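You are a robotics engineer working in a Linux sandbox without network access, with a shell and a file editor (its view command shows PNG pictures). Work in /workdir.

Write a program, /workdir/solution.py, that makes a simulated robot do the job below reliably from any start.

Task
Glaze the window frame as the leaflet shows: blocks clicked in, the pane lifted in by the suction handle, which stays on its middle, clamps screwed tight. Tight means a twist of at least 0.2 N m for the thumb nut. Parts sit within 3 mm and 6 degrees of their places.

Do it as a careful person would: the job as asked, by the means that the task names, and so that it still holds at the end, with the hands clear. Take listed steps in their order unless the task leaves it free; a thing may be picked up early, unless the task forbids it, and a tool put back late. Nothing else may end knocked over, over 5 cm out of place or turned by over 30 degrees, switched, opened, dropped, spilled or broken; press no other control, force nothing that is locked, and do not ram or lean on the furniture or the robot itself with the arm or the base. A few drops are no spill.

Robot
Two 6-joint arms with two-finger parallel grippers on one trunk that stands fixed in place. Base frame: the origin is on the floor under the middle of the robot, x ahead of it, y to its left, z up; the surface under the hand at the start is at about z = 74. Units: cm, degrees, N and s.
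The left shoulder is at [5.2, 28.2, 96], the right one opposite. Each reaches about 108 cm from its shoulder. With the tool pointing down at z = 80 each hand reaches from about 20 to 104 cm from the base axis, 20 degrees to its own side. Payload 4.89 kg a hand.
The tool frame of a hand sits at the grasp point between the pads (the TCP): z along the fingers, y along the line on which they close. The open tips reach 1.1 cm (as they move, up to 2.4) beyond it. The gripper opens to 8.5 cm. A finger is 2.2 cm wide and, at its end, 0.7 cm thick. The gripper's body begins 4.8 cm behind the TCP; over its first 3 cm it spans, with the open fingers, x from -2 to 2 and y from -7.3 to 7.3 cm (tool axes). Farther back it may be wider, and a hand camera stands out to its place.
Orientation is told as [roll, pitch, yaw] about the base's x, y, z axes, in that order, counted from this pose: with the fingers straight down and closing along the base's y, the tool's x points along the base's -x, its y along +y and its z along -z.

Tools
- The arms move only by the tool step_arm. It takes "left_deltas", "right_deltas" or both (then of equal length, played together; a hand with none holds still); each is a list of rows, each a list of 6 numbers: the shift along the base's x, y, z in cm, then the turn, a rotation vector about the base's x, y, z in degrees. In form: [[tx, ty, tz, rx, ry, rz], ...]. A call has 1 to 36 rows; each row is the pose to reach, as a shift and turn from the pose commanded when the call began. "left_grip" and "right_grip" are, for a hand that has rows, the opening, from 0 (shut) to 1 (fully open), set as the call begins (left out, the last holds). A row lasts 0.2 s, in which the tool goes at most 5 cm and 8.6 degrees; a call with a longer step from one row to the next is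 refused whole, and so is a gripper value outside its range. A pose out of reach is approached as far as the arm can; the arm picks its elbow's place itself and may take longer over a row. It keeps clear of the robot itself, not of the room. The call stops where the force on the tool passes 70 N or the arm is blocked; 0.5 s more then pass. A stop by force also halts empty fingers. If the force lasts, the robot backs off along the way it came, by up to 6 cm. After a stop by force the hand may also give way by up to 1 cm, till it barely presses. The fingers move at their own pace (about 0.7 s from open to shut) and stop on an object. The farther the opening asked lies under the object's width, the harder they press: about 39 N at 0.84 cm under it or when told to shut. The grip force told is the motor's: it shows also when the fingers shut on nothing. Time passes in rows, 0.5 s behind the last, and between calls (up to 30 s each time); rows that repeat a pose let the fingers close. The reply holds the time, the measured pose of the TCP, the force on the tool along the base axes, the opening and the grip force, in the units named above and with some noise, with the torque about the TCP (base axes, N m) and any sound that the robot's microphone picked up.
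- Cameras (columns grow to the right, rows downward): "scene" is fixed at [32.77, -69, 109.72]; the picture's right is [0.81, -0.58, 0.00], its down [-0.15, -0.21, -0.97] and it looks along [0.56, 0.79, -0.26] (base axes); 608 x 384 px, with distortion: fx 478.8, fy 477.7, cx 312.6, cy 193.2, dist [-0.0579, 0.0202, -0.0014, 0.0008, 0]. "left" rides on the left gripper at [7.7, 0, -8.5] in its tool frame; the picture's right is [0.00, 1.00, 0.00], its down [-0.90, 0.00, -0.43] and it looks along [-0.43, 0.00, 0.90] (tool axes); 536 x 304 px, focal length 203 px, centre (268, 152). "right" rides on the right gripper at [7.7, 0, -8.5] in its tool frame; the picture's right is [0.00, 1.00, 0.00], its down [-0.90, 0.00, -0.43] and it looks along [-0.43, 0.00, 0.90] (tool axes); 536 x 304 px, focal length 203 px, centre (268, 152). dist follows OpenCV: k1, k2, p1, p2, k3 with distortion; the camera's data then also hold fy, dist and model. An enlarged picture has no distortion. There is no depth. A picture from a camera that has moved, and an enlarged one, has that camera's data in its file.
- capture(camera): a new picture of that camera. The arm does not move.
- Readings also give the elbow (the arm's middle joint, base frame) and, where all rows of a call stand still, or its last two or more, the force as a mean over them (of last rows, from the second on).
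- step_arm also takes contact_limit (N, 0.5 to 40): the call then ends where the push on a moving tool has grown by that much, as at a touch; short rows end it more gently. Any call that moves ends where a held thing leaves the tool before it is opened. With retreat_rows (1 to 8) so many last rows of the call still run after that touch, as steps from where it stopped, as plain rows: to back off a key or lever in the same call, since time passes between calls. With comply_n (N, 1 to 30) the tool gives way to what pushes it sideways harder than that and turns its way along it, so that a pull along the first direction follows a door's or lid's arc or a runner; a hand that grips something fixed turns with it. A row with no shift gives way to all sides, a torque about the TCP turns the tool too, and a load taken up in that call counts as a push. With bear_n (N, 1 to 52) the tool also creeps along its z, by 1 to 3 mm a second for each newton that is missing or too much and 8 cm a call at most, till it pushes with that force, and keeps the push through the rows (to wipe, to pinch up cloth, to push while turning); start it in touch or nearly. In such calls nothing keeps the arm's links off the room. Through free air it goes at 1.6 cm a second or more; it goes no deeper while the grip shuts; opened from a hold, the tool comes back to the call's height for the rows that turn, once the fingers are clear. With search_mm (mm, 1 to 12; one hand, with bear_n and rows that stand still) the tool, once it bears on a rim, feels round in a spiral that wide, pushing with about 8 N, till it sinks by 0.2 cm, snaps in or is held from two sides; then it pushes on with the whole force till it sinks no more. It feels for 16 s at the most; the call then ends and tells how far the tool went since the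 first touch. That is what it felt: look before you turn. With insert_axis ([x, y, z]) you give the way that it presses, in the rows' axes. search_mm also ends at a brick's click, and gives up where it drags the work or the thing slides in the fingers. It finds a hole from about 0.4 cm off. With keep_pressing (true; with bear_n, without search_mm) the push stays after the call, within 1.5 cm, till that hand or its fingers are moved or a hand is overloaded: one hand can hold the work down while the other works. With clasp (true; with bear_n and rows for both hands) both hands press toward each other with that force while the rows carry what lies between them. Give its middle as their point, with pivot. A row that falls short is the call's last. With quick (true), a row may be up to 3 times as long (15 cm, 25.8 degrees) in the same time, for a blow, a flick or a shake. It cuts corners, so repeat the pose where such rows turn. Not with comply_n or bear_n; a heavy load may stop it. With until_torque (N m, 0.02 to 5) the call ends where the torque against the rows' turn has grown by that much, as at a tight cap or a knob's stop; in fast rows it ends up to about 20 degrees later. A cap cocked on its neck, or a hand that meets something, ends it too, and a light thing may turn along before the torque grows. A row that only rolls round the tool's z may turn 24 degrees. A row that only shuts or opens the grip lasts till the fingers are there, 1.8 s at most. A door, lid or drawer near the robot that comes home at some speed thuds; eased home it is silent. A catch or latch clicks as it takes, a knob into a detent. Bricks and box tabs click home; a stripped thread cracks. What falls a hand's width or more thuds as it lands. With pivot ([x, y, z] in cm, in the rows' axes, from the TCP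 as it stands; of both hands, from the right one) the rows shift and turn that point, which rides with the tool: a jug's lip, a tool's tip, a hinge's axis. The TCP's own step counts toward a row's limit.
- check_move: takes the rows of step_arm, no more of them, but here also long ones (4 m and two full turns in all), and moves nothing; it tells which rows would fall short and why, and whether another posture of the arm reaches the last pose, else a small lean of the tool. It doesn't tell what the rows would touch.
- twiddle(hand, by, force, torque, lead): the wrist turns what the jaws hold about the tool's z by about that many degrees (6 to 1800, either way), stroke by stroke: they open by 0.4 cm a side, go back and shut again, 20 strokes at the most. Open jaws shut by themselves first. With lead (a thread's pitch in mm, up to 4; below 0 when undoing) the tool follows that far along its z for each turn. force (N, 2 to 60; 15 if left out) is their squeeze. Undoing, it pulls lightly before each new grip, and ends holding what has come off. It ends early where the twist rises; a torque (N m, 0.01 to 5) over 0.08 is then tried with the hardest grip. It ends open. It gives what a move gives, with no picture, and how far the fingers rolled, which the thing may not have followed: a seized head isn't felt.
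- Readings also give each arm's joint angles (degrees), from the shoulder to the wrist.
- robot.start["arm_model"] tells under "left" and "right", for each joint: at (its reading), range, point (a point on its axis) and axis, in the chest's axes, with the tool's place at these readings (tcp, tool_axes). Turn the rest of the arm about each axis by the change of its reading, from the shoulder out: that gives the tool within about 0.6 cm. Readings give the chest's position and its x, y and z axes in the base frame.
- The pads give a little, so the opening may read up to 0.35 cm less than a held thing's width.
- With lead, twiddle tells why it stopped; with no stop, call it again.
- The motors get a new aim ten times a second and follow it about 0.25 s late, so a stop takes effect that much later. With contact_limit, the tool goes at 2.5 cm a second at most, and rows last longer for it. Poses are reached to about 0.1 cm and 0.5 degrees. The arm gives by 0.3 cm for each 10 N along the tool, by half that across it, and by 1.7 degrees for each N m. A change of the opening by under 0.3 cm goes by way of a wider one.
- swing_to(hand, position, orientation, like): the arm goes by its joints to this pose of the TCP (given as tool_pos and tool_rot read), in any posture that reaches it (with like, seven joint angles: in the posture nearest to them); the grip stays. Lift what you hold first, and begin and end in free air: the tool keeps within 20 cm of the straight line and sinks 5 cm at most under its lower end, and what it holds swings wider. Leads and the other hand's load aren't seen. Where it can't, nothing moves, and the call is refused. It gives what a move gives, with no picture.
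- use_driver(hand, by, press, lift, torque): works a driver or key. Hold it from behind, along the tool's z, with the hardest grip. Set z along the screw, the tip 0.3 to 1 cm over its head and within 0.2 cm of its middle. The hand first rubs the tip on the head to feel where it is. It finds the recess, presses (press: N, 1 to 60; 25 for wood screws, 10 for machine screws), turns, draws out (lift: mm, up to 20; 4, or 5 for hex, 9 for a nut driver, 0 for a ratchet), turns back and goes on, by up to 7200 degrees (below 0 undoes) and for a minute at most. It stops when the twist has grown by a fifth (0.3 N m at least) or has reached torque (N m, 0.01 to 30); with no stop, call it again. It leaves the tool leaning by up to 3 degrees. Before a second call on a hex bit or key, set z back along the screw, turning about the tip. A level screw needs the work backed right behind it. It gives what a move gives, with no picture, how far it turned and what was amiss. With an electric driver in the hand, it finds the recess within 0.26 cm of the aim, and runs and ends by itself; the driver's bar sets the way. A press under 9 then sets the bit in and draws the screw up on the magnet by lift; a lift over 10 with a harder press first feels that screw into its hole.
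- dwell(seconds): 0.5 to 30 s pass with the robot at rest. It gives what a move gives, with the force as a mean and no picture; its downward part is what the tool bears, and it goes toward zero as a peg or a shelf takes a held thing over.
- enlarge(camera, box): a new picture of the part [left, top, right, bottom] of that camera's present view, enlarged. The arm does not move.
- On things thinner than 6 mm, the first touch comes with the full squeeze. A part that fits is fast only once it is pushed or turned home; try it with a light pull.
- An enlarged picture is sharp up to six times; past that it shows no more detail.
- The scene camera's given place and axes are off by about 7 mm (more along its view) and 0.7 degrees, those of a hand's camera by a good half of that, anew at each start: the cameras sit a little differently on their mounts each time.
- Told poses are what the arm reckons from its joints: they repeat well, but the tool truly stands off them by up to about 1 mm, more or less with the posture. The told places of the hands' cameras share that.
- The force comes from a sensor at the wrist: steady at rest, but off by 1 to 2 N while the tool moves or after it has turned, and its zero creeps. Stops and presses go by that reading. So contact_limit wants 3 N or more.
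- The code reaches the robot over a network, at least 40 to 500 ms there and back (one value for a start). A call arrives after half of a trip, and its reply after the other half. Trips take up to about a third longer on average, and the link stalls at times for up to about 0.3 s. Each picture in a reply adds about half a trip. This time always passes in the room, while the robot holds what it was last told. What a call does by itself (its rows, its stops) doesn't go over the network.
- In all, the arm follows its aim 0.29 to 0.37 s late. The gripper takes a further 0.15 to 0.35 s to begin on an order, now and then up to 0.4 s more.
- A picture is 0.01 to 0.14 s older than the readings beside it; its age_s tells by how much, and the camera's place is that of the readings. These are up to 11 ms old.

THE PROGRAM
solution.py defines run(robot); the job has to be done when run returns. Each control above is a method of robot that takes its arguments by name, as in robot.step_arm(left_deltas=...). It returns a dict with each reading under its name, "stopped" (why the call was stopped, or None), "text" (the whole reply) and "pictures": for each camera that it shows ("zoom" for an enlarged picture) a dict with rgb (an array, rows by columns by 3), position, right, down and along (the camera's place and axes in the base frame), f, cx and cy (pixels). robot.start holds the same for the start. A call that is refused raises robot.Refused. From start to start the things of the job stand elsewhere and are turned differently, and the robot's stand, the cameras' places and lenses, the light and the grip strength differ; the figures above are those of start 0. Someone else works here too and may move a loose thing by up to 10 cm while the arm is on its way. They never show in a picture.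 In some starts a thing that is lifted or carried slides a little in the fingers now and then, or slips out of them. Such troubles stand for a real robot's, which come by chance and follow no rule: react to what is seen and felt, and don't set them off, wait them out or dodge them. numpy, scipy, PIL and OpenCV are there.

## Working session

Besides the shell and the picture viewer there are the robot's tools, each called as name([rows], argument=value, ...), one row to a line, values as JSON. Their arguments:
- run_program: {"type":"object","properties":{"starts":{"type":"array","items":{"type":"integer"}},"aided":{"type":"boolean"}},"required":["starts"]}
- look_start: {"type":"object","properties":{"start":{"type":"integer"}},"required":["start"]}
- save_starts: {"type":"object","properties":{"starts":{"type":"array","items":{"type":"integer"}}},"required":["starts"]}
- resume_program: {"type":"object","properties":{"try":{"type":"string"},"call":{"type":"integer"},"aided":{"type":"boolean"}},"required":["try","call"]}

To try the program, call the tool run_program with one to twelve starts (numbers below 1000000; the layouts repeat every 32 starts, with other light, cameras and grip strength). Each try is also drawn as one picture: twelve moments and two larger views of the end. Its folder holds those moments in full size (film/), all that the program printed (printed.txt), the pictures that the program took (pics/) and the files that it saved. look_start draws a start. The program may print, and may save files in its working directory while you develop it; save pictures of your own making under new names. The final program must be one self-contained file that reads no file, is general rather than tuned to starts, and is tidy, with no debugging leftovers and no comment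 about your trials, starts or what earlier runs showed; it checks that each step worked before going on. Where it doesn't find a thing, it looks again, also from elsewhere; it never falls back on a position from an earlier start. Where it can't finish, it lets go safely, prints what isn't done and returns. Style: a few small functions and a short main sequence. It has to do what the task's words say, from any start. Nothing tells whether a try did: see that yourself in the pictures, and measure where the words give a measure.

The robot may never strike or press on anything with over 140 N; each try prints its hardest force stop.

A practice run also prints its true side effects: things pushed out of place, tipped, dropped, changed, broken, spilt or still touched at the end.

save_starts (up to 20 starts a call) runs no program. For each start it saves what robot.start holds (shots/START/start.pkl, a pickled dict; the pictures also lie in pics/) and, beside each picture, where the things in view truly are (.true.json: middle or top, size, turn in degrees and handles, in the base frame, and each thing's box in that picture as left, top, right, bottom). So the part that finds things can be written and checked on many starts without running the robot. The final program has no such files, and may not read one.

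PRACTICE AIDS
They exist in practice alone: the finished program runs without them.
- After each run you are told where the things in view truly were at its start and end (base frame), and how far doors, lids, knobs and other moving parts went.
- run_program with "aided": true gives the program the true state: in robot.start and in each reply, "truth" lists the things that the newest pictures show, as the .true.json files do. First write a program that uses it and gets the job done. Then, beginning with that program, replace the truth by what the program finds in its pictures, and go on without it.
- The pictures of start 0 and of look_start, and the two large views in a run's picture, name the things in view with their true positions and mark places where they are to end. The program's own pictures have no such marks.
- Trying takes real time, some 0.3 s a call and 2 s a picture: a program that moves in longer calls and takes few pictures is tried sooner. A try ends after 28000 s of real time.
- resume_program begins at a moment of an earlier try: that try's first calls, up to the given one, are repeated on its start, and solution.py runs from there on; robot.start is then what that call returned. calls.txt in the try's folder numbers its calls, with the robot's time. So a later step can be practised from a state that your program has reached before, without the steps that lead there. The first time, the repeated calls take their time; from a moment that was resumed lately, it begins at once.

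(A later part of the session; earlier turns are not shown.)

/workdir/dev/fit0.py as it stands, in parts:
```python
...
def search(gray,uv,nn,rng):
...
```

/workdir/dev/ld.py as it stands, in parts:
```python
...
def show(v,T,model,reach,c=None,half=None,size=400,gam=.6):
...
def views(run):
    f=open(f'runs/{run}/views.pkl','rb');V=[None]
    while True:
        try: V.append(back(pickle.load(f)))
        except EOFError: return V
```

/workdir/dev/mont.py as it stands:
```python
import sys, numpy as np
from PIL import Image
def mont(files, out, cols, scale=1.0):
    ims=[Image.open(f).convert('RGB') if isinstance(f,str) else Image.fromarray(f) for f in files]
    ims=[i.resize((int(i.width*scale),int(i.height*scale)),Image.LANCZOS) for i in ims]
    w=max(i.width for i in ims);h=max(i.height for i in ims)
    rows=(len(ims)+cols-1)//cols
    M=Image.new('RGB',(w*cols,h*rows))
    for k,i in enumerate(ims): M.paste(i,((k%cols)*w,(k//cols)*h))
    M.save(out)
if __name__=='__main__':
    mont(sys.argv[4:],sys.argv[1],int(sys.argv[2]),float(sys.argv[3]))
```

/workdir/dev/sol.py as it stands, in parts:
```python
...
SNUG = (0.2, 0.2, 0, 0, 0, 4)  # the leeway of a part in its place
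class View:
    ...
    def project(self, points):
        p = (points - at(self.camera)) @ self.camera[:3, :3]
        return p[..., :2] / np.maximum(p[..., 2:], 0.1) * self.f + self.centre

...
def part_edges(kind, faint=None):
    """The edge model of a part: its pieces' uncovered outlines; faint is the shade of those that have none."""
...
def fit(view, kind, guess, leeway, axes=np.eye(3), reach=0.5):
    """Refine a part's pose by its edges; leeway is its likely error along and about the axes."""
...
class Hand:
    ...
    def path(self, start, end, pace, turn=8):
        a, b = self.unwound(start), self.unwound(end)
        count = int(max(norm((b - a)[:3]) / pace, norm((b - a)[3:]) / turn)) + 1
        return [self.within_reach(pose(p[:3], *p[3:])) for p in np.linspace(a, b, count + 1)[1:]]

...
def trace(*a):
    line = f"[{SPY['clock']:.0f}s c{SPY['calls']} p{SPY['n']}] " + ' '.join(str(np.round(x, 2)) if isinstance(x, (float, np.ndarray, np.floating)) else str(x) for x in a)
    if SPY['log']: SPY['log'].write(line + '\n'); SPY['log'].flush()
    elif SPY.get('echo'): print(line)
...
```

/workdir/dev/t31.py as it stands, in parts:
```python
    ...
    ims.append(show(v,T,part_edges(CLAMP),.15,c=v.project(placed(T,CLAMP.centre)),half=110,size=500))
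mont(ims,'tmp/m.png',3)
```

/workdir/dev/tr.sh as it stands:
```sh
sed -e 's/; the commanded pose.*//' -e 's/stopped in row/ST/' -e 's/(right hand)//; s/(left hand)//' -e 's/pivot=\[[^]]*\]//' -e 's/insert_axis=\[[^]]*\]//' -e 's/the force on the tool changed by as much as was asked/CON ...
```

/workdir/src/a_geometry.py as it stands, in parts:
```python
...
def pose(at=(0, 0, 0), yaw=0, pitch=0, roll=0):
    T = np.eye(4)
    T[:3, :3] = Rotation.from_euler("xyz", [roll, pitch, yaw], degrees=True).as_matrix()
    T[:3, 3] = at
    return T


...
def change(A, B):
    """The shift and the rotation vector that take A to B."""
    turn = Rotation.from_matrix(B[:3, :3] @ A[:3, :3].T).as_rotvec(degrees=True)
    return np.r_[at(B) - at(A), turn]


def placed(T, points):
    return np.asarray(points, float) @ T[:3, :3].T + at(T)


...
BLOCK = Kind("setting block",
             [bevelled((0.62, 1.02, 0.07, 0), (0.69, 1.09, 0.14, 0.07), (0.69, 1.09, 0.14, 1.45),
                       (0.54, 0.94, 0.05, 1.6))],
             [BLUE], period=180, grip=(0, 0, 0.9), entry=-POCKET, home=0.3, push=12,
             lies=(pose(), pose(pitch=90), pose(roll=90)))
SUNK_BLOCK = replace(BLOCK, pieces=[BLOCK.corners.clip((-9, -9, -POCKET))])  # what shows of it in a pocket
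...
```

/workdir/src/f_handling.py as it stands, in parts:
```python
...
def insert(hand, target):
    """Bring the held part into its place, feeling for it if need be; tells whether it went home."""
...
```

run_program(starts=[160,161,162,163,164,165,166,167,169,170,171,173], aided=true)

```text
start 160: the program ran to its end; ended at 1233 s after 520 calls; force stops 0; side effects: none; picture: runs/029_start160/film.png
truly, at the start (base frame, cm): black-edged pane middle [84.5, 41.3, 78.7], turned -90.0 degrees; suction handle middle [68.4, 34.8, 76.9], turned 173.0 degrees; glass clamp middle [91.8, -17.5, 74.6], turned 155.0 degrees; glass clamp middle [78.6, -20.2, 74.6], turned -83.0 degrees; glass clamp middle [101.4, -15.8, 74.6], turned 76.0 degrees; glass clamp middle [99.4, -25.0, 74.6], turned -61.0 degrees; setting block middle [78.9, -9.6, 74.8], turned -10.0 degrees; thumb nut middle [92.7, -31.7, 74.8], turned -56.0 degrees; setting block middle [63.8, 0.1, 74.8], turned -22.0 degrees; thumb nut middle [87.8, -24.2, 74.8], turned -86.0 degrees; setting block middle [73.9, -12.4, 74.8], turned -62.0 degrees; thumb nut middle [62.0, -11.8, 74.8], turned 69.0 degrees; setting block middle [86.7, -14.9, 74.8], turned 145.0 degrees; thumb nut middle [78.1, -31.6, 74.8], turned 63.0 degrees
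truly, at the end (base frame, cm): black-edged pane middle [80.5, 10.4, 78.9], turned -90.0 degrees; suction handle middle [80.5, 10.9, 81.7], turned -90.0 degrees; glass clamp middle [72.1, 4.9, 79.7], turned -90.0 degrees; glass clamp middle [89.0, 15.6, 79.7], turned 90.0 degrees; glass clamp middle [88.8, 7.1, 79.7], turned 90.0 degrees; glass clamp middle [72.2, 15.6, 79.7], turned -90.0 degrees; setting block middle [74.8, 15.6, 77.9], turned -90.0 degrees; thumb nut middle [70.8, 5.0, 81.1], turned 108.0 degrees; thumb nut middle [70.8, 15.6, 81.1], turned 82.0 degrees; setting block middle [86.2, 7.0, 77.9], turned -90.0 degrees; thumb nut middle [90.2, 15.6, 81.1], turned -135.0 degrees; setting block middle [74.8, 5.0, 77.9], turned 90.0 degrees; thumb nut middle [90.2, 7.0, 81.1], turned 110.0 degrees
Beginning this step anew: no glass clamp is within reach
All parts are fitted.
clock 1233.0 calls 520 pics 80 cpu 56

start 161: the program ran to its end; ended at 1305 s after 513 calls; force stops 0; side effects: none; picture: runs/029_start161/film.png
truly, at the start (base frame, cm): black-edged pane middle [84.5, 31.3, 78.7], turned -90.0 degrees; suction handle middle [64.2, 28.0, 76.9], turned -115.0 degrees; glass clamp middle [92.2, -23.1, 74.6], turned -130.0 degrees; glass clamp middle [84.3, -28.9, 74.6], turned 65.0 degrees; glass clamp middle [83.9, -38.6, 74.6], turned 115.0 degrees; glass clamp middle [91.0, -45.3, 74.6], turned -22.0 degrees; setting block middle [71.6, -19.2, 74.8], turned 145.0 degrees; thumb nut middle [85.6, -20.6, 74.8], turned -93.0 degrees; setting block middle [62.7, -13.3, 74.8], turned -111.0 degrees; thumb nut middle [63.9, -24.5, 74.8], turned 17.0 degrees; setting block middle [75.8, -22.0, 74.8], turned -15.0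 degrees; thumb nut middle [69.8, -52.5, 74.8], turned 45.0 degrees; setting block middle [69.8, -33.3, 74.8], turned -134.0 degrees; thumb nut middle [72.3, -38.7, 74.8], turned -120.0 degrees
truly, at the end (base frame, cm): black-edged pane middle [80.5, 0.4, 78.9], turned -90.0 degrees; suction handle middle [80.5, 0.8, 81.8], turned -90.0 degrees; glass clamp middle [72.0, 5.6, 79.7], turned -90.0 degrees; glass clamp middle [88.9, -3.0, 79.7], turned 90.0 degrees; glass clamp middle [88.9, 5.7, 79.7], turned 90.0 degrees; glass clamp middle [72.2, -5.0, 79.7], turned -90.0 degrees; setting block middle [74.8, 5.6, 77.9], turned 90.0 degrees; thumb nut middle [70.8, -5.0, 81.1], turned 58.0 degrees; thumb nut middle [90.2, 5.6, 81.1], turned 56.0 degrees; setting block middle [74.8, -5.0, 77.9], turned -90.0 degrees; thumb nut middle [70.8, 5.6, 81.1], turned -112.0 degrees; setting block middle [86.2, -3.0, 77.9], turned -90.0 degrees; thumb nut middle [90.2, -3.0, 81.1], turned -63.0 degrees
Beginning this step anew: the thumb nut is not where it was
All parts are fitted.
clock 1305.2 calls 513 pics 76 cpu 51

start 162: the program crashed; ended at 280 s after 131 calls; force stops 0; side effects: none; picture: runs/029_start162/film.png
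truly, at the start (base frame, cm): black-edged pane middle [89.5, 31.3, 78.7], turned -90.0 degrees; suction handle middle [68.6, 17.7, 76.6], turned 63.0 degrees; glass clamp middle [106.8, -13.8, 74.6], turned -56.0 degrees; glass clamp middle [90.3, -34.3, 74.6], turned -127.0 degrees; glass clamp middle [94.7, -23.4, 74.6], turned -141.0 degrees; glass clamp middle [103.6, -31.0, 74.6], turned 73.0 degrees; setting block middle [86.9, -22.3, 74.8], turned 49.0 degrees; thumb nut middle [74.8, -23.2, 74.8], turned 34.0 degrees; setting block middle [80.6, -21.7, 74.8], turned -2.0 degrees; thumb nut middle [78.9, -37.5, 74.8], turned -21.0 degrees; setting block middle [67.5, -20.0, 74.8], turned 120.0 degrees; thumb nut middle [67.9, -15.3, 74.8], turned 123.0 degrees; setting block middle [77.5, -28.3, 74.8], turned -101.0 degrees; thumb nut middle [84.5, -47.3, 74.8], turned 157.0 degrees
truly, at the end (base frame, cm): black-edged pane middle [85.4, 0.4, 78.9], turned -90.0 degrees; suction handle middle [85.5, 1.0, 81.7], turned 90.0 degrees; glass clamp middle [90.3, -34.3, 74.6], turned -127.0 degrees; glass clamp middle [94.7, -23.4, 74.6], turned -141.0 degrees; glass clamp middle [103.9, -31.2, 74.6], turned 76.0 degrees; setting block middle [79.8, 5.6, 77.9], turned 90.0 degrees; thumb nut middle [74.8, -23.2, 74.8], turned 34.0 degrees; setting block middle [79.8, -5.0, 77.9], turned -90.0 degrees; thumb nut middle [78.9, -37.5, 74.8], turned -21.0 degrees; thumb nut middle [67.9, -15.3, 74.8], turned 123.0 degrees; setting block middle [91.2, -3.0, 77.9], turned -90.0 degrees; thumb nut middle [84.5, -47.3, 74.8], turned 157.0 degrees; leaflet middle [109.9, 11.9, 87.3], turned -88.0 degrees
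Traceback (most recent call last):
  File "solution.py", line 1195, in run
    persist(bench, fit_part, *steps[0])
    ~~~~~~~^^^^^^^^^^^^^^^^^^^^^^^^^^^^
  File "solution.py", line 1155, in persist
    if step(bench, *arguments):
       ~~~~^^^^^^^^^^^^^^^^^^^
  File "solution.py", line 1177, in fit_part
    (place if planner is fitting_plan else set_down)(bench, grip.hand, target)
    ~~~~~~~~~~~~~~~~~~~~~~~~~~~~~~~~~~~~~~~~~~~~~~~~^^^^^^^^^^^^^^^^^^^^^^^^^^
  File "solution.py", line 1104, in place
    part, kind = hand.part, hand.part.kind
                            ^^^^^^^^^^^^^^
AttributeError: 'NoneType' object has no attribute 'kind'

start 163: the program ran to its end; ended at 1371 s after 583 calls; force stops 0; side effects: none; picture: runs/029_start163/film.png
truly, at the start (base frame, cm): black-edged pane middle [89.5, 26.3, 78.7], turned -90.0 degrees; suction handle middle [67.8, 14.8, 76.6], turned -98.0 degrees; glass clamp middle [99.0, -32.8, 74.6], turned 16.0 degrees; glass clamp middle [83.2, -47.7, 74.6], turned 91.0 degrees; glass clamp middle [106.4, -35.1, 74.6], turned 43.0 degrees; glass clamp middle [85.3, -59.3, 74.6], turned 31.0 degrees; setting block middle [88.5, -34.1, 74.8], turned 150.0 degrees; thumb nut middle [70.1, -31.9, 74.8], turned 123.0 degrees; setting block middle [81.0, -25.2, 74.8], turned 24.0 degrees; thumb nut middle [76.9, -50.1, 74.8], turned 108.0 degrees; setting block middle [83.1, -32.7, 74.8], turned 47.0 degrees; thumb nut middle [90.0, -47.8, 74.8], turned -133.0 degrees; setting block middle [85.4, -38.6, 74.8], turned -28.0 degrees; thumb nut middle [92.1, -26.2, 74.8], turned -11.0 degrees
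truly, at the end (base frame, cm): black-edged pane middle [85.5, -4.7, 78.9], turned -90.0 degrees; suction handle middle [85.5, -4.0, 81.7], turned -90.0 degrees; glass clamp middle [77.1, 0.6, 79.7], turned -90.0 degrees; glass clamp middle [93.9, 0.6, 79.7], turned 90.0 degrees; glass clamp middle [77.1, -10.0, 79.7], turned -90.0 degrees; glass clamp middle [93.9, -8.0, 79.7], turned 90.0 degrees; setting block middle [91.2, -8.0, 77.9], turned 90.0 degrees; thumb nut middle [95.2, 0.6, 81.1], turned 166.0 degrees; thumb nut middle [95.2, -8.0, 81.1], turned -180.0 degrees; setting block middle [79.8, -10.0, 77.9], turned 90.0 degrees; thumb nut middle [75.8, 0.6, 81.1], turned 30.0 degrees; setting block middle [91.2, 0.6, 77.9], turned -90.0 degrees; thumb nut middle [75.8, -10.0, 81.1], turned 147.0 degrees
Beginning this step anew: the setting block is not where it was
All parts are fitted.
clock 1370.5 calls 583 pics 92 cpu 65

start 164: the program ran to its end; ended at 1169 s after 515 calls; force stops 0; side effects: none; picture: runs/029_start164/film.png
truly, at the start (base frame, cm): black-edged pane middle [84.5, 31.3, 78.7], turned -90.0 degrees; suction handle middle [62.9, 17.2, 76.6], turned -171.0 degrees; glass clamp middle [91.9, -21.3, 74.6], turned -124.0 degrees; glass clamp middle [85.0, -28.0, 74.6], turned 85.0 degrees; glass clamp middle [97.0, -29.9, 74.6], turned -74.0 degrees; glass clamp middle [83.6, -34.7, 74.6], turned 60.0 degrees; setting block middle [85.9, -22.7, 74.8], turned -85.0 degrees; thumb nut middle [58.9, -9.1, 74.8], turned 62.0 degrees; setting block middle [63.2, -14.5, 74.8], turned -123.0 degrees; thumb nut middle [62.1, -21.0, 74.8], turned 120.0 degrees; setting block middle [73.4, -25.5, 74.8],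 turned 111.0 degrees; thumb nut middle [77.8, -18.5, 74.8], turned 108.0 degrees; setting block middle [72.9, -20.7, 74.8], turned -116.0 degrees; thumb nut middle [100.8, -36.1, 74.8], turned 6.0 degrees
truly, at the end (base frame, cm): black-edged pane middle [80.5, 0.4, 78.9], turned -90.0 degrees; suction handle middle [80.5, 0.9, 81.7], turned -90.0 degrees; glass clamp middle [88.8, -3.0, 79.7], turned 90.0 degrees; glass clamp middle [72.1, -5.0, 79.7], turned -90.0 degrees; glass clamp middle [72.1, 5.6, 79.7], turned -90.0 degrees; glass clamp middle [88.9, 5.6, 79.7], turned 90.0 degrees; setting block middle [74.8, -5.0, 77.9], turned -90.0 degrees; thumb nut middle [90.2, 5.6, 81.1], turned 102.0 degrees; setting block middle [86.2, -3.0, 77.9], turned 90.0 degrees; thumb nut middle [70.8, 5.6, 81.1], turned -179.0 degrees; setting block middle [74.8, 5.6, 77.9], turned -90.0 degrees; thumb nut middle [70.8, -5.0, 81.1], turned 159.0 degrees
All parts are fitted.
clock 1168.9 calls 515 pics 72 cpu 44

start 165: the program ran to its end; ended at 1335 s after 545 calls; force stops 0; side effects: none; picture: runs/029_start165/film.png
truly, at the start (base frame, cm): black-edged pane middle [89.5, 41.3, 78.7], turned -90.0 degrees; suction handle middle [70.8, 32.6, 76.8], turned -84.0 degrees; glass clamp middle [95.6, -15.7, 74.6], turned 177.0 degrees; glass clamp middle [87.2, -12.1, 74.6], turned -79.0 degrees; glass clamp middle [97.0, -25.7, 74.6], turned -68.0 degrees; glass clamp middle [89.9, -24.2, 74.6], turned -40.0 degrees; setting block middle [80.9, -10.7, 74.8], turned 161.0 degrees; thumb nut middle [102.1, -6.7, 74.8], turned -56.0 degrees; setting block middle [68.0, 2.3, 74.8], turned -6.0 degrees; thumb nut middle [75.3,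 -34.6, 74.8], turned 72.0 degrees; setting block middle [70.0, -14.0, 74.8], turned -129.0 degrees; thumb nut middle [81.3, -27.0, 74.8], turned 72.0 degrees; setting block middle [74.7, -19.2, 74.8], turned -119.0 degrees; thumb nut middle [66.7, -23.6, 74.8], turned -179.0 degrees
truly, at the end (base frame, cm): black-edged pane middle [85.6, 10.4, 78.9], turned -90.0 degrees; suction handle middle [85.6, 11.0, 81.7], turned 90.0 degrees; glass clamp middle [93.8, 7.0, 79.7], turned 90.0 degrees; glass clamp middle [93.9, 15.6, 79.7], turned 90.0 degrees; glass clamp middle [77.2, 5.0, 79.7], turned -90.0 degrees; glass clamp middle [77.2, 15.5, 79.7], turned -90.0 degrees; setting block middle [79.8, 5.0, 77.9], turned 90.0 degrees; thumb nut middle [75.8, 5.0, 81.1], turned 42.0 degrees; thumb nut middle [75.8, 15.6, 81.1], turned -180.0 degrees; setting block middle [91.2, 7.0, 77.9], turned -90.0 degrees; thumb nut middle [95.2, 7.0, 81.1], turned 117.0 degrees; thumb nut middle [95.2, 15.6, 81.1], turned -127.0 degrees
Beginning this step anew: the glass clamp is not where it was
All parts are fitted.
clock 1334.9 calls 545 pics 82 cpu 55

start 166: the program ran to its end; ended at 1516 s after 581 calls; force stops 0; side effects: none; picture: runs/029_start166/film.png
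truly, at the start (base frame, cm): black-edged pane middle [89.5, 21.3, 78.7], turned -90.0 degrees; suction handle middle [66.1, 6.3, 76.6], turned -176.0 degrees; glass clamp middle [100.7, -30.0, 74.6], turned 3.0 degrees; glass clamp middle [98.3, -39.0, 74.6], turned -34.0 degrees; glass clamp middle [83.7, -42.6, 74.6], turned 147.0 degrees; glass clamp middle [92.1, -51.1, 74.6], turned -78.0 degrees; setting block middle [84.6, -32.3, 74.8], turned 65.0 degrees; thumb nut middle [89.1, -35.2, 74.8], turned 23.0 degrees; setting block middle [68.4, -26.2, 74.8], turned 0.0 degrees; thumb nut middle [71.2, -50.8, 74.8], turned -41.0 degrees; setting block middle [71.1, -38.8, 74.8], turned -91.0 degrees; thumb nut middle [69.3, -30.4, 74.8], turned -26.0 degrees; setting block middle [76.7, -36.0, 74.8], turned -39.0 degrees; thumb nut middle [101.6, -56.5, 74.8], turned -152.0 degrees
truly, at the end (base frame, cm): black-edged pane middle [85.5, -9.7, 78.9], turned -90.0 degrees; suction handle middle [85.5, -9.0, 81.7], turned 90.0 degrees; glass clamp middle [77.1, -15.0, 79.7], turned -90.0 degrees; glass clamp middle [77.1, -4.4, 79.7], turned -90.0 degrees; glass clamp middle [93.8, -4.4, 79.7], turned 90.0 degrees; glass clamp middle [93.9, -13.0, 79.7], turned 90.0 degrees; setting block middle [79.8, -15.0, 77.9], turned 90.0 degrees; thumb nut middle [75.8, -4.4, 81.1], turned -179.0 degrees; thumb nut middle [95.2, -13.0, 81.1], turned 33.0 degrees; thumb nut middle [95.2, -4.4, 81.1], turned 31.0 degrees; thumb nut middle [75.8, -15.0, 81.1], turned 17.0 degrees
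Beginning this step anew: the setting block is not where it was
All parts are fitted. But a setting block sits off its place
clock 1515.9 calls 581 pics 89 cpu 60

start 167: the program ran to its end; ended at 1270 s after 479 calls; force stops 0; side effects: none; picture: runs/029_start167/film.png
truly, at the start (base frame, cm): black-edged pane middle [84.5, 36.3, 78.7], turned -90.0 degrees; suction handle middle [64.0, 19.4, 76.6], turned -47.0 degrees; glass clamp middle [91.0, -17.2, 74.6], turned 94.0 degrees; glass clamp middle [93.8, -25.4, 74.6], turned 7.0 degrees; glass clamp middle [82.2, -23.0, 74.6], turned -120.0 degrees; glass clamp middle [92.1, -39.4, 74.6], turned -137.0 degrees; setting block middle [79.5, -16.7, 74.8], turned 116.0 degrees; thumb nut middle [71.9, -30.6, 74.8], turned 108.0 degrees; setting block middle [74.1, -13.9, 74.8], turned 128.0 degrees; thumb nut middle [76.3, -41.4, 74.8], turned -151.0 degrees; setting block middle [65.0, -25.0, 74.8], turned -109.0 degrees; thumb nut middle [63.3, -15.4, 74.8], turned 54.0 degrees; setting block middle [68.1, -16.4, 74.8], turned -110.0 degrees; thumb nut middle [65.7, -35.1, 74.8], turned 138.0 degrees
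truly, at the end (base frame, cm): black-edged pane middle [80.6, 5.4, 78.9], turned -90.0 degrees; suction handle middle [80.5, 5.9, 81.7], turned 90.0 degrees; glass clamp middle [88.8, 10.5, 79.7], turned 90.0 degrees; glass clamp middle [72.1, 0.0, 79.7], turned -90.0 degrees; glass clamp middle [88.8, 1.9, 79.7], turned 90.0 degrees; glass clamp middle [72.1, 10.7, 79.7], turned -90.0 degrees; thumb nut middle [70.8, 10.6, 81.1], turned -74.0 degrees; setting block middle [74.8, 0.0, 77.9], turned 90.0 degrees; thumb nut middle [70.8, 0.0, 81.1], turned 143.0 degrees; setting block middle [86.2, 2.0, 77.9], turned -90.0 degrees; thumb nut middle [90.2, 10.6, 81.1], turned -169.0 degrees; thumb nut middle [90.2, 2.0, 81.1], turned -162.0 degrees
All parts are fitted.
clock 1269.4 calls 479 pics 70 cpu 48

start 169: the program ran to its end; ended at 1165 s after 503 calls; force stops 0; side effects: none; picture: runs/029_start169/film.png
truly, at the start (base frame, cm): black-edged pane middle [84.5, 31.3, 78.7], turned -90.0 degrees; suction handle middle [65.5, 27.8, 76.9], turned -30.0 degrees; glass clamp middle [84.1, -22.8, 74.6], turned -38.0 degrees; glass clamp middle [85.6, -31.6, 74.6], turned 111.0 degrees; glass clamp middle [100.9, -36.5, 74.6], turned 0.0 degrees; glass clamp middle [80.9, -41.2, 74.6], turned 24.0 degrees; setting block middle [73.0, -20.9, 74.8], turned 139.0 degrees; thumb nut middle [66.0, -35.8, 74.8], turned 123.0 degrees; setting block middle [66.5, -25.3, 74.8], turned -40.0 degrees; thumb nut middle [94.6, -18.0, 74.8], turned 127.0 degrees; setting block middle [77.8, -22.8, 74.8], turned 73.0 degrees; thumb nut middle [71.3, -51.5, 74.8], turned -155.0 degrees; setting block middle [79.8, -35.0, 74.8], turned 90.0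 degrees; thumb nut middle [65.7, -18.2, 74.8], turned 77.0 degrees
truly, at the end (base frame, cm): black-edged pane middle [80.5, 0.4, 78.9], turned -90.0 degrees; suction handle middle [80.5, 1.0, 81.7], turned 90.0 degrees; glass clamp middle [72.0, 5.6, 79.7], turned -90.0 degrees; glass clamp middle [89.0, 5.6, 79.7], turned 90.0 degrees; glass clamp middle [72.2, -5.0, 79.7], turned -90.0 degrees; glass clamp middle [88.9, -3.0, 79.7], turned 90.0 degrees; thumb nut middle [90.2, -3.0, 81.1], turned -169.0 degrees; thumb nut middle [70.8, -5.0, 81.1], turned -74.0 degrees; setting block middle [74.8, -5.0, 77.9], turned 90.0 degrees; thumb nut middle [70.8, 5.6, 81.1], turned 33.0 degrees; setting block middle [86.2, -3.0, 77.9], turned 90.0 degrees; thumb nut middle [90.2, 5.6, 81.1], turned 80.0 degrees
All parts are fitted.
clock 1164.7 calls 503 pics 71 cpu 46

start 170: the program ran to its end; ended at 1278 s after 562 calls; force stops 0; side effects: none; picture: runs/029_start170/film.png
truly, at the start (base frame, cm): black-edged pane middle [84.5, 31.3, 78.7], turned -90.0 degrees; suction handle middle [62.5, 14.9, 76.6], turned 19.0 degrees; glass clamp middle [93.7, -19.0, 74.6], turned 54.0 degrees; glass clamp middle [82.5, -33.7, 74.6], turned 157.0 degrees; glass clamp middle [103.1, -34.7, 74.6], turned 162.0 degrees; glass clamp middle [89.6, -48.4, 74.6], turned -180.0 degrees; setting block middle [76.9, -19.7, 74.8], turned -84.0 degrees; thumb nut middle [81.0, -43.7, 74.8], turned 88.0 degrees; setting block middle [82.4, -21.9, 74.8], turned -45.0 degrees; thumb nut middle [69.7, -26.7, 74.8], turned 128.0 degrees; setting block middle [62.7, -31.1, 74.8], turned -67.0 degrees; thumb nut middle [63.4, -4.6, 74.8], turned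 136.0 degrees; setting block middle [77.0, -30.8, 74.8], turned 90.0 degrees; thumb nut middle [62.6, -15.8, 74.8], turned 1.0 degrees
truly, at the end (base frame, cm): black-edged pane middle [80.5, 0.4, 78.9], turned -89.0 degrees; suction handle middle [80.5, 0.9, 81.7], turned 91.0 degrees; glass clamp middle [72.1, 5.6, 79.7], turned -90.0 degrees; glass clamp middle [88.8, 5.6, 79.7], turned 90.0 degrees; glass clamp middle [72.1, -5.0, 79.7], turned -90.0 degrees; glass clamp middle [89.0, -3.0, 79.7], turned 90.0 degrees; thumb nut middle [70.8, -5.0, 81.1], turned -96.0 degrees; setting block middle [74.8, -5.0, 77.9], turned -90.0 degrees; thumb nut middle [70.8, 5.6, 81.1], turned -71.0 degrees; thumb nut middle [90.2, 5.6, 81.1], turned 172.0 degrees; setting block middle [86.2, -3.0, 77.9], turned 90.0 degrees; thumb nut middle [90.2, -3.0, 81.1], turned 45.0 degrees
All parts are fitted. But a setting block sits off its place
clock 1278.4 calls 562 pics 71 cpu 47

start 171: the program ran to its end; ended at 1246 s after 486 calls; force stops 0; side effects: none; picture: runs/029_start171/film.png
truly, at the start (base frame, cm): black-edged pane middle [84.5, 26.3, 78.7], turned -90.0 degrees; suction handle middle [61.3, 13.7, 76.6], turned 79.0 degrees; glass clamp middle [91.6, -24.0, 74.6], turned 73.0 degrees; glass clamp middle [86.8, -37.8, 74.6], turned 8.0 degrees; glass clamp middle [97.3, -45.0, 74.6], turned 178.0 degrees; glass clamp middle [81.2, -48.4, 74.6], turned -123.0 degrees; setting block middle [79.0, -25.7, 74.8], turned -103.0 degrees; thumb nut middle [68.8, -37.7, 74.8], turned 50.0 degrees; setting block middle [75.4, -24.3, 74.8], turned 80.0 degrees; thumb nut middle [63.3, -4.3, 74.8], turned -127.0 degrees; setting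 block middle [70.4, -30.6, 74.8], turned 179.0 degrees; thumb nut middle [62.8, -17.9, 74.8], turned 128.0 degrees; setting block middle [89.7, -29.4, 74.8], turned 116.0 degrees; thumb nut middle [78.0, -41.4, 74.8], turned 163.0 degrees
truly, at the end (base frame, cm): black-edged pane middle [80.5, -4.7, 78.9], turned -90.0 degrees; suction handle middle [80.5, -4.0, 81.7], turned 90.0 degrees; glass clamp middle [72.1, -10.0, 79.7], turned -90.0 degrees; glass clamp middle [89.0, -8.0, 79.7], turned 90.0 degrees; glass clamp middle [72.2, 0.6, 79.7], turned -90.0 degrees; glass clamp middle [88.9, 0.6, 79.7], turned 90.0 degrees; setting block middle [86.2, 0.6, 77.9], turned -90.0 degrees; thumb nut middle [70.8, 0.6, 81.1], turned 14.0 degrees; thumb nut middle [90.2, 0.6, 81.1], turned 171.0 degrees; setting block middle [74.8, 0.6, 77.9], turned 91.0 degrees; thumb nut middle [70.8, -10.0, 81.1], turned -37.0 degrees
All parts are fitted.
clock 1245.6 calls 486 pics 72 cpu 47

start 173: the program ran to its end; ended at 1188 s after 544 calls; force stops 0; side effects: none; picture: runs/029_start173/film.png
truly, at the start (base frame, cm): black-edged pane middle [84.5, 26.3, 78.7], turned -90.0 degrees; suction handle middle [67.8, 19.4, 76.9], turned -116.0 degrees; glass clamp middle [97.0, -25.5, 74.6], turned 81.0 degrees; glass clamp middle [93.9, -34.2, 74.6], turned 104.0 degrees; glass clamp middle [104.4, -29.1, 74.6], turned 171.0 degrees; glass clamp middle [98.9, -51.8, 74.6], turned 27.0 degrees; setting block middle [76.1, -26.9, 74.8], turned -165.0 degrees; thumb nut middle [67.5, -37.6, 74.8], turned 15.0 degrees; setting block middle [72.6, -30.9, 74.8], turned -137.0 degrees; thumb nut middle [84.4, -29.1, 74.8], turned -38.0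 degrees; setting block middle [65.3, -30.7, 74.8], turned -1.0 degrees; thumb nut middle [78.0, -48.5, 74.8], turned 121.0 degrees; setting block middle [82.8, -36.1, 74.8], turned -71.0 degrees; thumb nut middle [62.8, -46.0, 74.8], turned -140.0 degrees
truly, at the end (base frame, cm): black-edged pane middle [80.6, -4.6, 78.9], turned -90.0 degrees; suction handle middle [80.6, -4.0, 81.7], turned 90.0 degrees; glass clamp middle [88.9, -8.0, 79.7], turned 90.0 degrees; glass clamp middle [88.9, 0.6, 79.7], turned 90.0 degrees; glass clamp middle [72.1, -10.0, 79.7], turned -90.0 degrees; glass clamp middle [72.1, 0.6, 79.7], turned -90.0 degrees; thumb nut middle [90.2, -8.0, 81.1], turned 112.0 degrees; setting block middle [86.2, -8.0, 77.9], turned -90.0 degrees; thumb nut middle [70.8, -10.0, 81.1], turned 118.0 degrees; setting block middle [86.2, 0.6, 77.9], turned -90.0 degrees; thumb nut middle [70.8, 0.6, 81.1], turned -62.0 degrees; setting block middle [74.8, 0.6, 77.9], turned -90.0 degrees; thumb nut middle [90.2, 0.6, 81.1], turned -73.0 degrees
Beginning this step anew: the setting block is not where it was
All parts are fitted.
clock 1188.2 calls 544 pics 89 cpu 61
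```

```bash
cd /workdir && sh dev/tr.sh 029_start162 | tail -16 | cut -c1-260; echo; sh dev/tr.sh 029_start160 | grep -E "PLAN|hover|RETRY|ident" | grep -B12 -A24 "RETRY" | cut -c1-200; for r in 166 170; do sh dev/tr.sh 029_start$r | grep -A1 -E "sits setting" | cut -c1-200; done
```

```text
[261s c125 p47] sits pane [-0.06  0.05  0.    0.    0.    0.08] 0.75 free [-0.07  0.05 -0.07  0.88  0.38 -0.01]
[261s c125 p47]   TRUTH final pane est-true [ 0.18 -0.04 -0.03] dyaw 0.05 tilt est/true 0.0 0 [85.4,0.4,78.9]
[261s c125 p47] PLAN glass clamp right [104.89 -31.21  73.97] [-16.69 -30.     0.  ] [95.27  5.67 79.07] [  0.05 -30.     0.  ] fitting_plan tilts 0.0 0.0
[266s c126 p47]   . l [51.98,49.95,102.01] [-0.1,0.0,0.1] F [-1.6,5.6,-0.6] T [-0.91,-0.26,0.03] w 2.88 0.0 n=17 
[266s c126 p47]   res [-0.02 -0.05  0.   -0.1  -0.    0.1 ]
[271s c127 p47]   . r [103.74,-30.89,80.57] [0.0,-30.1,-16.8] F [0.7,-0.8,-0.2] T [0.01,0.05,-0.01] w 3.67 0.1 n=17 right_grip=0.44 
[271s c127 p47]   res [ 0.01  0.01 -0.04 -0.03 -0.1  -0.11]
[271s c128 p48] identify glass clamp 1.0 2.84 [104.95 -31.34  73.97] [-16.71  -0.     0.  ]
[271s c128 p48]   TRUTH ident glass clamp est-true [ 0.13  0.02 -0.03] dyaw 0.29 tilt est/true 0.0 0 [103.6,-31.0,74.6]
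[271s c128 p48] hover [ 0.06 -0.13  0.    0.    0.   -0.02]
[276s c129 p48]   . r [103.75,-31.05,77.21] [0.0,-30.1,-16.8] F [0.2,0.5,0.2] T [-0.04,0.03,-0.06] w 3.67 0.0 contact_limit=8 n=3 
[276s c129 p48]   res [-0.04 -0.01  0.1  -0.03 -0.1  -0.09]
[278s c130 p48]   . r [103.75,-31.05,77.21] [0.0,-30.1,-16.8] F [0.3,0.5,0.0] T [-0.05,0.03,-0.07] w 2.2 44.2 n=1 right_grip=0.0 
[278s c130 p48]   res [-0.04 -0.01  0.1  -0.03 -0.1  -0.09]
[279s c131 p48]   . r [103.74,-31.04,79.14] [0.0,-30.1,-16.8] F [0.0,0.2,-0.1] T [0.0,0.0,-0.03] w 0.0 35.4 n=4 
[279s c131 p48]   res [-0.05 -0.    0.03 -0.03 -0.1  -0.09]

[260s c136 p48] PLAN glass clamp left [ 69.61 -10.33  73.97] [90. -0.  0.] [90.22 15.75 79.07] [ 0.17 -0.    0.  ] fitting_plan tilts 0.0 0.0
[269s c139 p49] identify glass clamp 1.0 2.93 [ 69.54 -10.43  73.97] [90.14 -0.    0.  ]
[269s c139 p49]   TRUTH ident glass clamp est-true [ 0.04  0.09 -0.03] dyaw 0.14 tilt est/true 0.0 0 [69.5,-11.8,74.6]
[269s c139 p49] hover [-0.07 -0.11  0.    0.    0.    0.14]
[291s c149 p51] PLAN glass clamp right [102.73 -15.82  73.97] [-13.57 -25.     0.  ] [90.24  7.15 79.07] [  0.17 -25.     0.  ] fitting_plan tilts 0.0 0.0
[300s c152 p52] identify glass clamp 1.0 2.85 [102.76 -16.02  73.97] [-13.55  -0.     0.  ]
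[300s c152 p52]   TRUTH ident glass clamp est-true [ 0.12  0.08 -0.03] dyaw 0.45 tilt est/true 0.0 0 [101.4,-15.8,74.6]
[300s c152 p52] hover [ 0.03 -0.2   0.    0.    0.    0.02]
[321s c162 p54] PLAN glass clamp right [ 98.36 -25.27  73.97] [ 28.71 -10.     0.  ] [70.82 15.69 79.07] [  0.17 -10.     0.  ] fitting_plan tilts 0.0 0.0
[325s c164 p55] identify glass clamp 1.0 2.79 [ 98.36 -25.49  73.97] [-150.42   -0.      0.  ]
[325s c164 p55]   TRUTH ident glass clamp est-true [ 0.07  0.14 -0.03] dyaw 0.58 tilt est/true 0.0 0 [99.4,-25.0,74.6]
[325s c164 p55] hover [-0.   -0.22  0.    0.    0.    0.87]
[347s c174 p57] RETRY no glass clamp is within reach
[353s c179 p59] identify thumb nut 0.88 2.86 [ 62.01 -11.61  73.97] [-8.61 -0.    0.  ]
[353s c179 p59]   TRUTH ident thumb nut est-true [ 0.01  0.19 -0.03] dyaw 0.39 tilt est/true 0.0 0 [62.0,-11.8,74.8]
[353s c180 p60] identify thumb nut 0.93 2.87 [ 78.11 -31.28  73.97] [ 7. -0.  0.]
[353s c180 p60]   TRUTH ident thumb nut est-true [ 0.01  0.32 -0.03] dyaw 0.0 tilt est/true 0.0 0 [78.1,-31.6,74.8]
[353s c181 p61] identify thumb nut 0.9 2.82 [ 87.76 -23.9   73.97] [-3.19 -0.    0.  ]
[353s c181 p61]   TRUTH ident thumb nut est-true [-0.04  0.3  -0.03] dyaw -0.19 tilt est/true 0.0 0 [87.8,-24.2,74.8]
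[353s c182 p62] identify thumb nut 0.52 2.01 [ 90.   -12.77  75.28] [123.49  90.     0.  ]
[353s c182 p62]   TRUTH ident thumb nut est-true [ 1.76 12.09  0.48] dyaw 0.49 tilt est/true 90.0 0 [87.8,-24.2,74.8]
[353s c183 p63] identify thumb nut 0.88 2.82 [ 92.63 -31.38  73.97] [-5.41 -0.    0.  ]
[353s c183 p63]   TRUTH ident thumb nut est-true [-0.07  0.32 -0.03] dyaw -0.41 tilt est/true 0.0 0 [92.7,-31.7,74.8]
[360s c186 p65] identify glass clamp 0.89 2.55 [ 92.48 -16.12  73.97] [66.13 -0.    0.  ]
[360s c186 p65]   TRUTH ident glass clamp est-true [ 0.17  0.21 -0.03] dyaw 1.13 tilt est/true 0.0 0 [91.8,-17.5,74.6]
[360s c186 p65] PLAN glass clamp right [ 92.48 -16.12  73.97] [66.13 -0.    0.  ] [70.85  5.09 79.07] [-179.83   -0.      0.  ] fitting_plan tilts 0.0 0.0
[366s c188 p66] identify glass clamp 0.99 2.88 [ 92.45 -16.26  73.97] [65.22 -0.    0.  ]
[366s c188 p66]   TRUTH ident glass clamp est-true [ 0.11  0.07 -0.03] dyaw 0.22 tilt est/true 0.0 0 [91.8,-17.5,74.6]
[366s c188 p66] hover [-0.03 -0.14  0.    0.    0.   -0.92]
[387s c198 p68] PLAN thumb nut left [ 62.01 -11.61  73.97] [-38.61  -0.     0.  ] [90.22 15.75 80.27] [150.17  -0.     0.  ] fitting_plan tilts 0.0 0.0
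[402s c201 p69] identify thumb nut 0.95 2.92 [ 61.99 -11.65  73.97] [-11.68  -0.     0.  ]
[402s c201 p69]   TRUTH ident thumb nut est-true [-0.01  0.15 -0.03] dyaw 0.32 tilt est/true 0.0 0 [62.0,-11.8,74.8]
[402s c201 p69] hover [-0.02 -0.04  0.    0.    0.   -0.07]
[570s c257 p71] PLAN thumb nut right [ 78.11 -31.28  73.97] [ -8. -25.   0.] [90.24  7.15 80.27] [ 75.17 -25.     0.  ] fitting_plan tilts 0.0 0.0
[582s c260 p72] identify thumb nut 0.98 2.94 [ 78.2  -31.46  73.97] [-0.06 -0.    0.  ]
[582s c260 p72]   TRUTH ident thumb nut est-true [ 0.1   0.14 -0.03] dyaw -0.06 tilt est/true 0.0 0 [78.1,-31.6,74.8]
[582s c260 p72] hover [ 0.09 -0.18  0.    0.    0.   -0.07]
[142s c64 p31] sits setting block [0.01 0.02 0.   0.   0.   0.67] 0.98 free [-0.07  0.03  0.15  0.38  0.05  1.22]
[142s c64 p31]   TRUTH final setting block est-true [-0.03 -0.01 -0.01] dyaw -0.95 tilt est/true 0.0 0 [91.2,-4.4,77.9]
--
[212s c101 p51] sits setting block [-0.02  0.01  0.    0.    0.   -0.16] 0.98 free [-0.08 -0.01  0.15 -0.8  -0.19 -0.4 ]
[212s c101 p51]   TRUTH final setting block est-true [-0.03 -0.01 -0.01] dyaw 0.05 tilt est/true 0.0 0 [91.2,-13.0,77.9]
--
[245s c117 p54] sits setting block [ 0.39  0.03  0.    0.    0.   -0.07] 0.76 free [ 0.18  0.01  0.21 -1.07 -0.28 -0.65]
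[245s c117 p54]   TRUTH final setting block est-true [-0.03 -0.02 -0.01] dyaw 0.05 tilt est/true 0.0 0 [79.8,-4.4,77.9]
--
[270s c129 p57] sits setting block [ 0.01  0.01  0.    0.    0.   -0.21] 0.97 free [-0.05  0.03  0.14  0.64 -0.03  0.36]
[270s c129 p57]   TRUTH final setting block est-true [-0.02 -0.02 -0.01] dyaw 0.05 tilt est/true 0.0 0 [79.8,-15.0,77.9]
[90s c57 p29] sits setting block [0.05 0.01 0.   0.   0.   0.  ] 1.0 free [-0.06  0.01  0.2   0.09  0.17  0.43]
[90s c57 p29]   TRUTH final setting block est-true [-0.02  0.05  0.01] dyaw 0.09 tilt est/true 0.0 0 [86.2,5.6,77.9]
--
[112s c69 p32] sits setting block [-0.02 -0.01  0.    0.    0.   -0.11] 0.98 free [-0.12 -0.02  0.2  -0.25  0.12 -0.7 ]
[112s c69 p32]   TRUTH final setting block est-true [-0.    0.05  0.01] dyaw 0.09 tilt est/true 0.0 0 [86.2,-3.0,77.9]
--
[138s c85 p35] sits setting block [0.38 0.03 0.   0.   0.   0.36] 0.77 free [ 0.15  0.01  0.26 -0.86 -0.46 -0.23]
[138s c85 p35]   TRUTH final setting block est-true [-0.02  0.03  0.01] dyaw 0.09 tilt est/true 0.0 0 [74.8,5.6,77.9]
--
[159s c97 p38] sits setting block [-0.    0.02  0.    0.    0.   -0.33] 0.97 free [-0.01  0.03  0.13  0.14 -2.43  0.14]
[159s c97 p38]   TRUTH final setting block est-true [-0.    0.03  0.01] dyaw 0.09 tilt est/true 0.0 0 [74.8,-5.0,77.9]
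```

View /workdir/runs/029_start162/film.png

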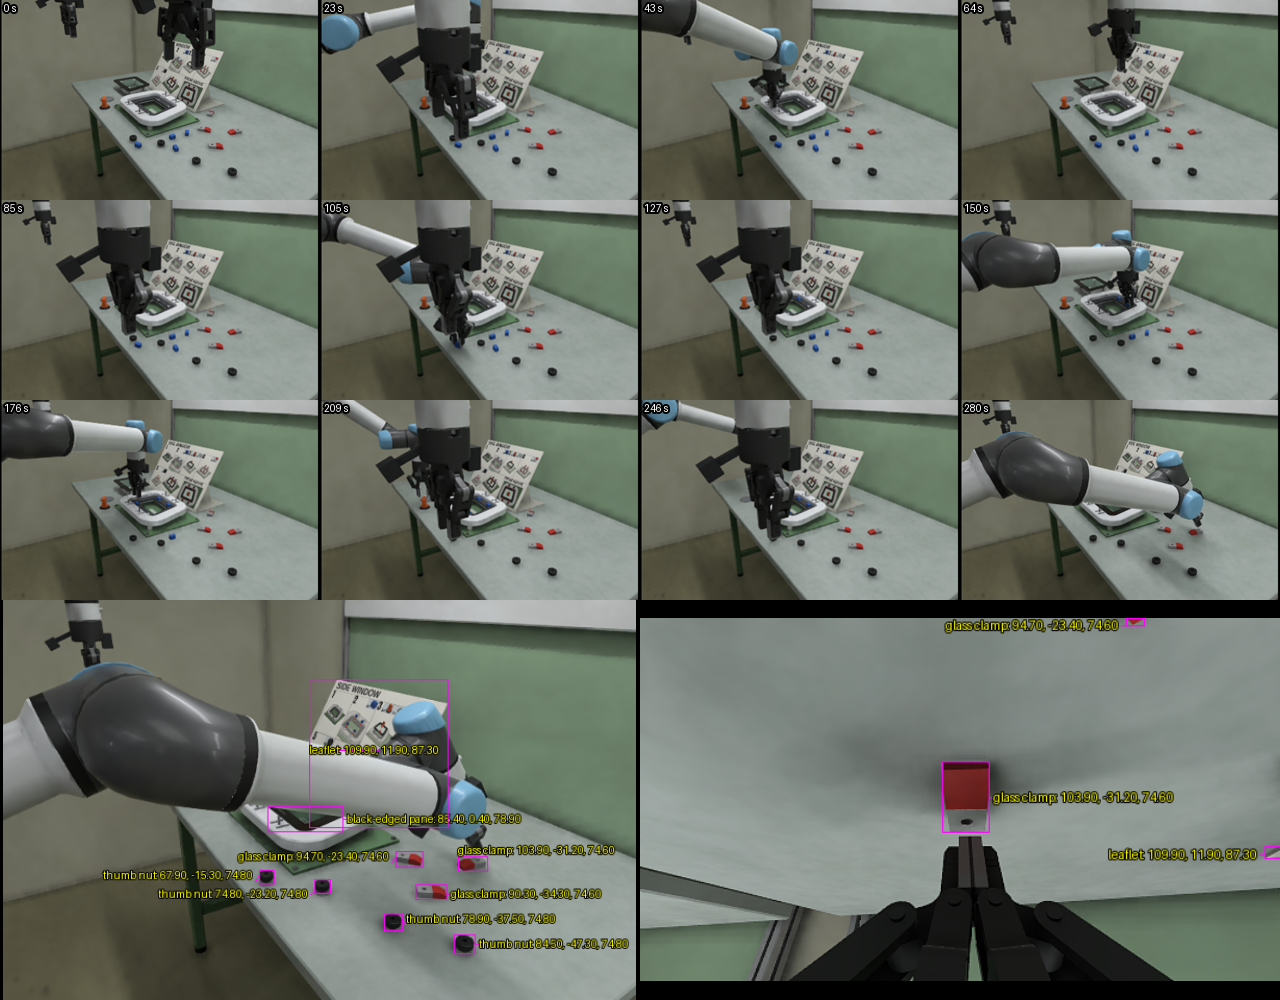

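```bash
cd /workdir && sh dev/tr.sh 029_start160 | grep -A1 "identify glass" | head -14 | cut -c1-170; cat > dev/t35.py <<'E'
import sys;sys.path.insert(0,'dev')
from ld import *
ims=[]
for run,n,p in (('029_start166',54,(79.77,-4.42,77.09)),('029_start170',35,(74.78,5.63,77.11))):
    v=views(run)[n];g=pose(p)
    for r in (0.5,0.25):
        T,sh=fit(v,SUNK_BLOCK,g,SNUG,reach=r);print(change(g,T),sh)
        ims.append(show(v,T,part_edges(SUNK_BLOCK),.15,c=v.project(placed(g,BLOCK.centre)),half=110,size=380))
mont(ims,'tmp/m.png',4)
E
python3 dev/t35.py
cat > dev/t36.py <<'E'
import re,glob,sys,numpy as np
np.set_printoptions(precision=2,suppress=True,linewidth=200)
D={}
for f in sorted(sum((glob.glob(f'runs/{r}_*/trace.txt') for r in sys.argv[1:]),[])):
    L=open(f).read().split('\n')
    for i,l in enumerate(L):
        m=re.search(r' p(\d+)\] identify (\D*) ([\d.]+) ([\d.]+) \[',l)
        if m and 'TRUTH ident' in L[i+1]:
            t=re.search(r'est-true \[(.*?)\] dyaw (\S+) tilt est/true (\S+) (\S+)',L[i+1]);e=np.linalg.norm(np.array(t.group(1).split(),float))
            bad=e>0.9 or abs(float(t.group(2)))>15 and float(t.group(4))<20 or abs(float(t.group(3))-float(t.group(4)))>20
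            if bad or float(m.group(4))<2.25: print('BAD' if bad else 'low',f[5:17],m.groups(),round(e,1),t.groups()[1:])
            D.setdefault((m.group(2),bad),[]).append(float(m.group(4)))
for k,v in D.items(): print(k,len(v),np.percentile(v,[0,5,50,100]))
E
python3 dev/t36.py 025 029
```

```text
[58s c34 p16] identify glass clamp 0.94 2.65 [ 77.35 -20.11  73.97] [-173.36   -0.      0.  ]
[58s c34 p16]   TRUTH ident glass clamp est-true [ 0.02  0.24 -0.03] dyaw -0.36 tilt est/true 0.0 0 [78.6,-20.2,74.6]
--
[67s c43 p24] identify glass clamp 0.99 2.54 [ 93.04 -16.13  73.47] [66.05 -0.23 -0.22]
[67s c43 p24]   TRUTH ident glass clamp est-true [ 0.71  0.2  -0.54] dyaw 1.05 tilt est/true 0.31 0 [91.8,-17.5,74.6]
[67s c44 p25] identify glass clamp 0.98 2.62 [102.73 -15.82  73.97] [-13.57  -0.     0.  ]
[67s c44 p25]   TRUTH ident glass clamp est-true [ 0.08  0.28 -0.03] dyaw 0.43 tilt est/true 0.0 0 [101.4,-15.8,74.6]
[67s c45 p26] identify glass clamp 1.0 2.76 [ 98.36 -25.27  73.97] [-151.29   -0.      0.  ]
[67s c45 p26]   TRUTH ident glass clamp est-true [ 0.08  0.34 -0.03] dyaw -0.29 tilt est/true 0.0 0 [99.4,-25.0,74.6]
--
[243s c129 p48] identify glass clamp 1.0 2.82 [ 77.4  -20.22  73.97] [-173.2   -0.     0. ]
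[243s c129 p48]   TRUTH ident glass clamp est-true [ 0.07  0.14 -0.03] dyaw -0.2 tilt est/true 0.0 0 [78.6,-20.2,74.6]
--
[269s c139 p49] identify glass clamp 1.0 2.93 [ 69.54 -10.43  73.97] [90.14 -0.    0.  ]
[ 0.387  0.037  0.     0.     0.    -0.019] 0.7555555555555555
[-0.029  0.036  0.     0.     0.    -0.27 ] 0.9787234042553191
[0.38  0.031 0.    0.    0.    0.43 ] 0.7727272727272727
[-0.011  0.027  0.     0.     0.     0.235] 0.9565217391304348
BAD 025_start128 ('20', 'thumb nut', '0.52', '2.02') 13.8 ('0.35', '90.0', '0')
BAD 025_start132 ('65', 'thumb nut', '0.57', '2.06') 10.0 ('-0.23', '90.0', '0')
BAD 025_start132 ('85', 'thumb nut', '0.55', '2.04') 19.1 ('0.25', '90.0', '0')
BAD 025_start138 ('68', 'glass clamp', '0.99', '2.75') 0.1 ('-0.34', '180.0', '0')
BAD 025_start141 ('50', 'glass clamp', '0.66', '2.28') 1.8 ('90.49', '0.0', '0')
BAD 029_start160 ('24', 'glass clamp', '0.99', '2.54') 0.9 ('1.05', '0.31', '0')
BAD 029_start160 ('62', 'thumb nut', '0.52', '2.01') 12.2 ('0.49', '90.0', '0')
BAD 029_start161 ('27', 'suction handle', '0.65', '2.49') 0.5 ('28.25', '0.0', '7')
BAD 029_start163 ('28', 'setting block', '1.0', '2.97') 1.6 ('-0.94', '0.0', '0')
BAD 029_start167 ('17', 'suction handle', '0.82', '2.58') 0.0 ('44.94', '0.0', '0')
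low 029_start169 ('19', 'glass clamp', '0.57', '2.13') 0.1 ('-5.09', '0.0', '0')
BAD 029_start170 ('17', 'suction handle', '0.85', '2.66') 0.1 ('-41.51', '0.0', '0')
low 029_start173 ('21', 'thumb nut', '0.39', '2.01') 0.5 ('0.15', '0.0', '0')
BAD 029_start173 ('38', 'thumb nut', '0.5', '2.05') 0.2 ('0.38', '180.0', '0')
('setting block', False) 204 [2.75 2.84 2.95 2.98]
('glass clamp', False) 258 [2.13 2.6  2.79 2.95]
('thumb nut', False) 257 [2.01 2.66 2.87 2.97]
('suction handle', False) 51 [2.53 2.64 2.8  2.97]
('pane', False) 24 [2.3  2.39 2.73 2.8 ]
('thumb nut', np.True_) 5 [2.01 2.01 2.04 2.06]
('glass clamp', True) 3 [2.28 2.31 2.54 2.75]
('suction handle', True) 3 [2.49 2.5  2.58 2.66]
('setting block', np.True_) 1 [2.97 2.97 2.97 2.97]
```

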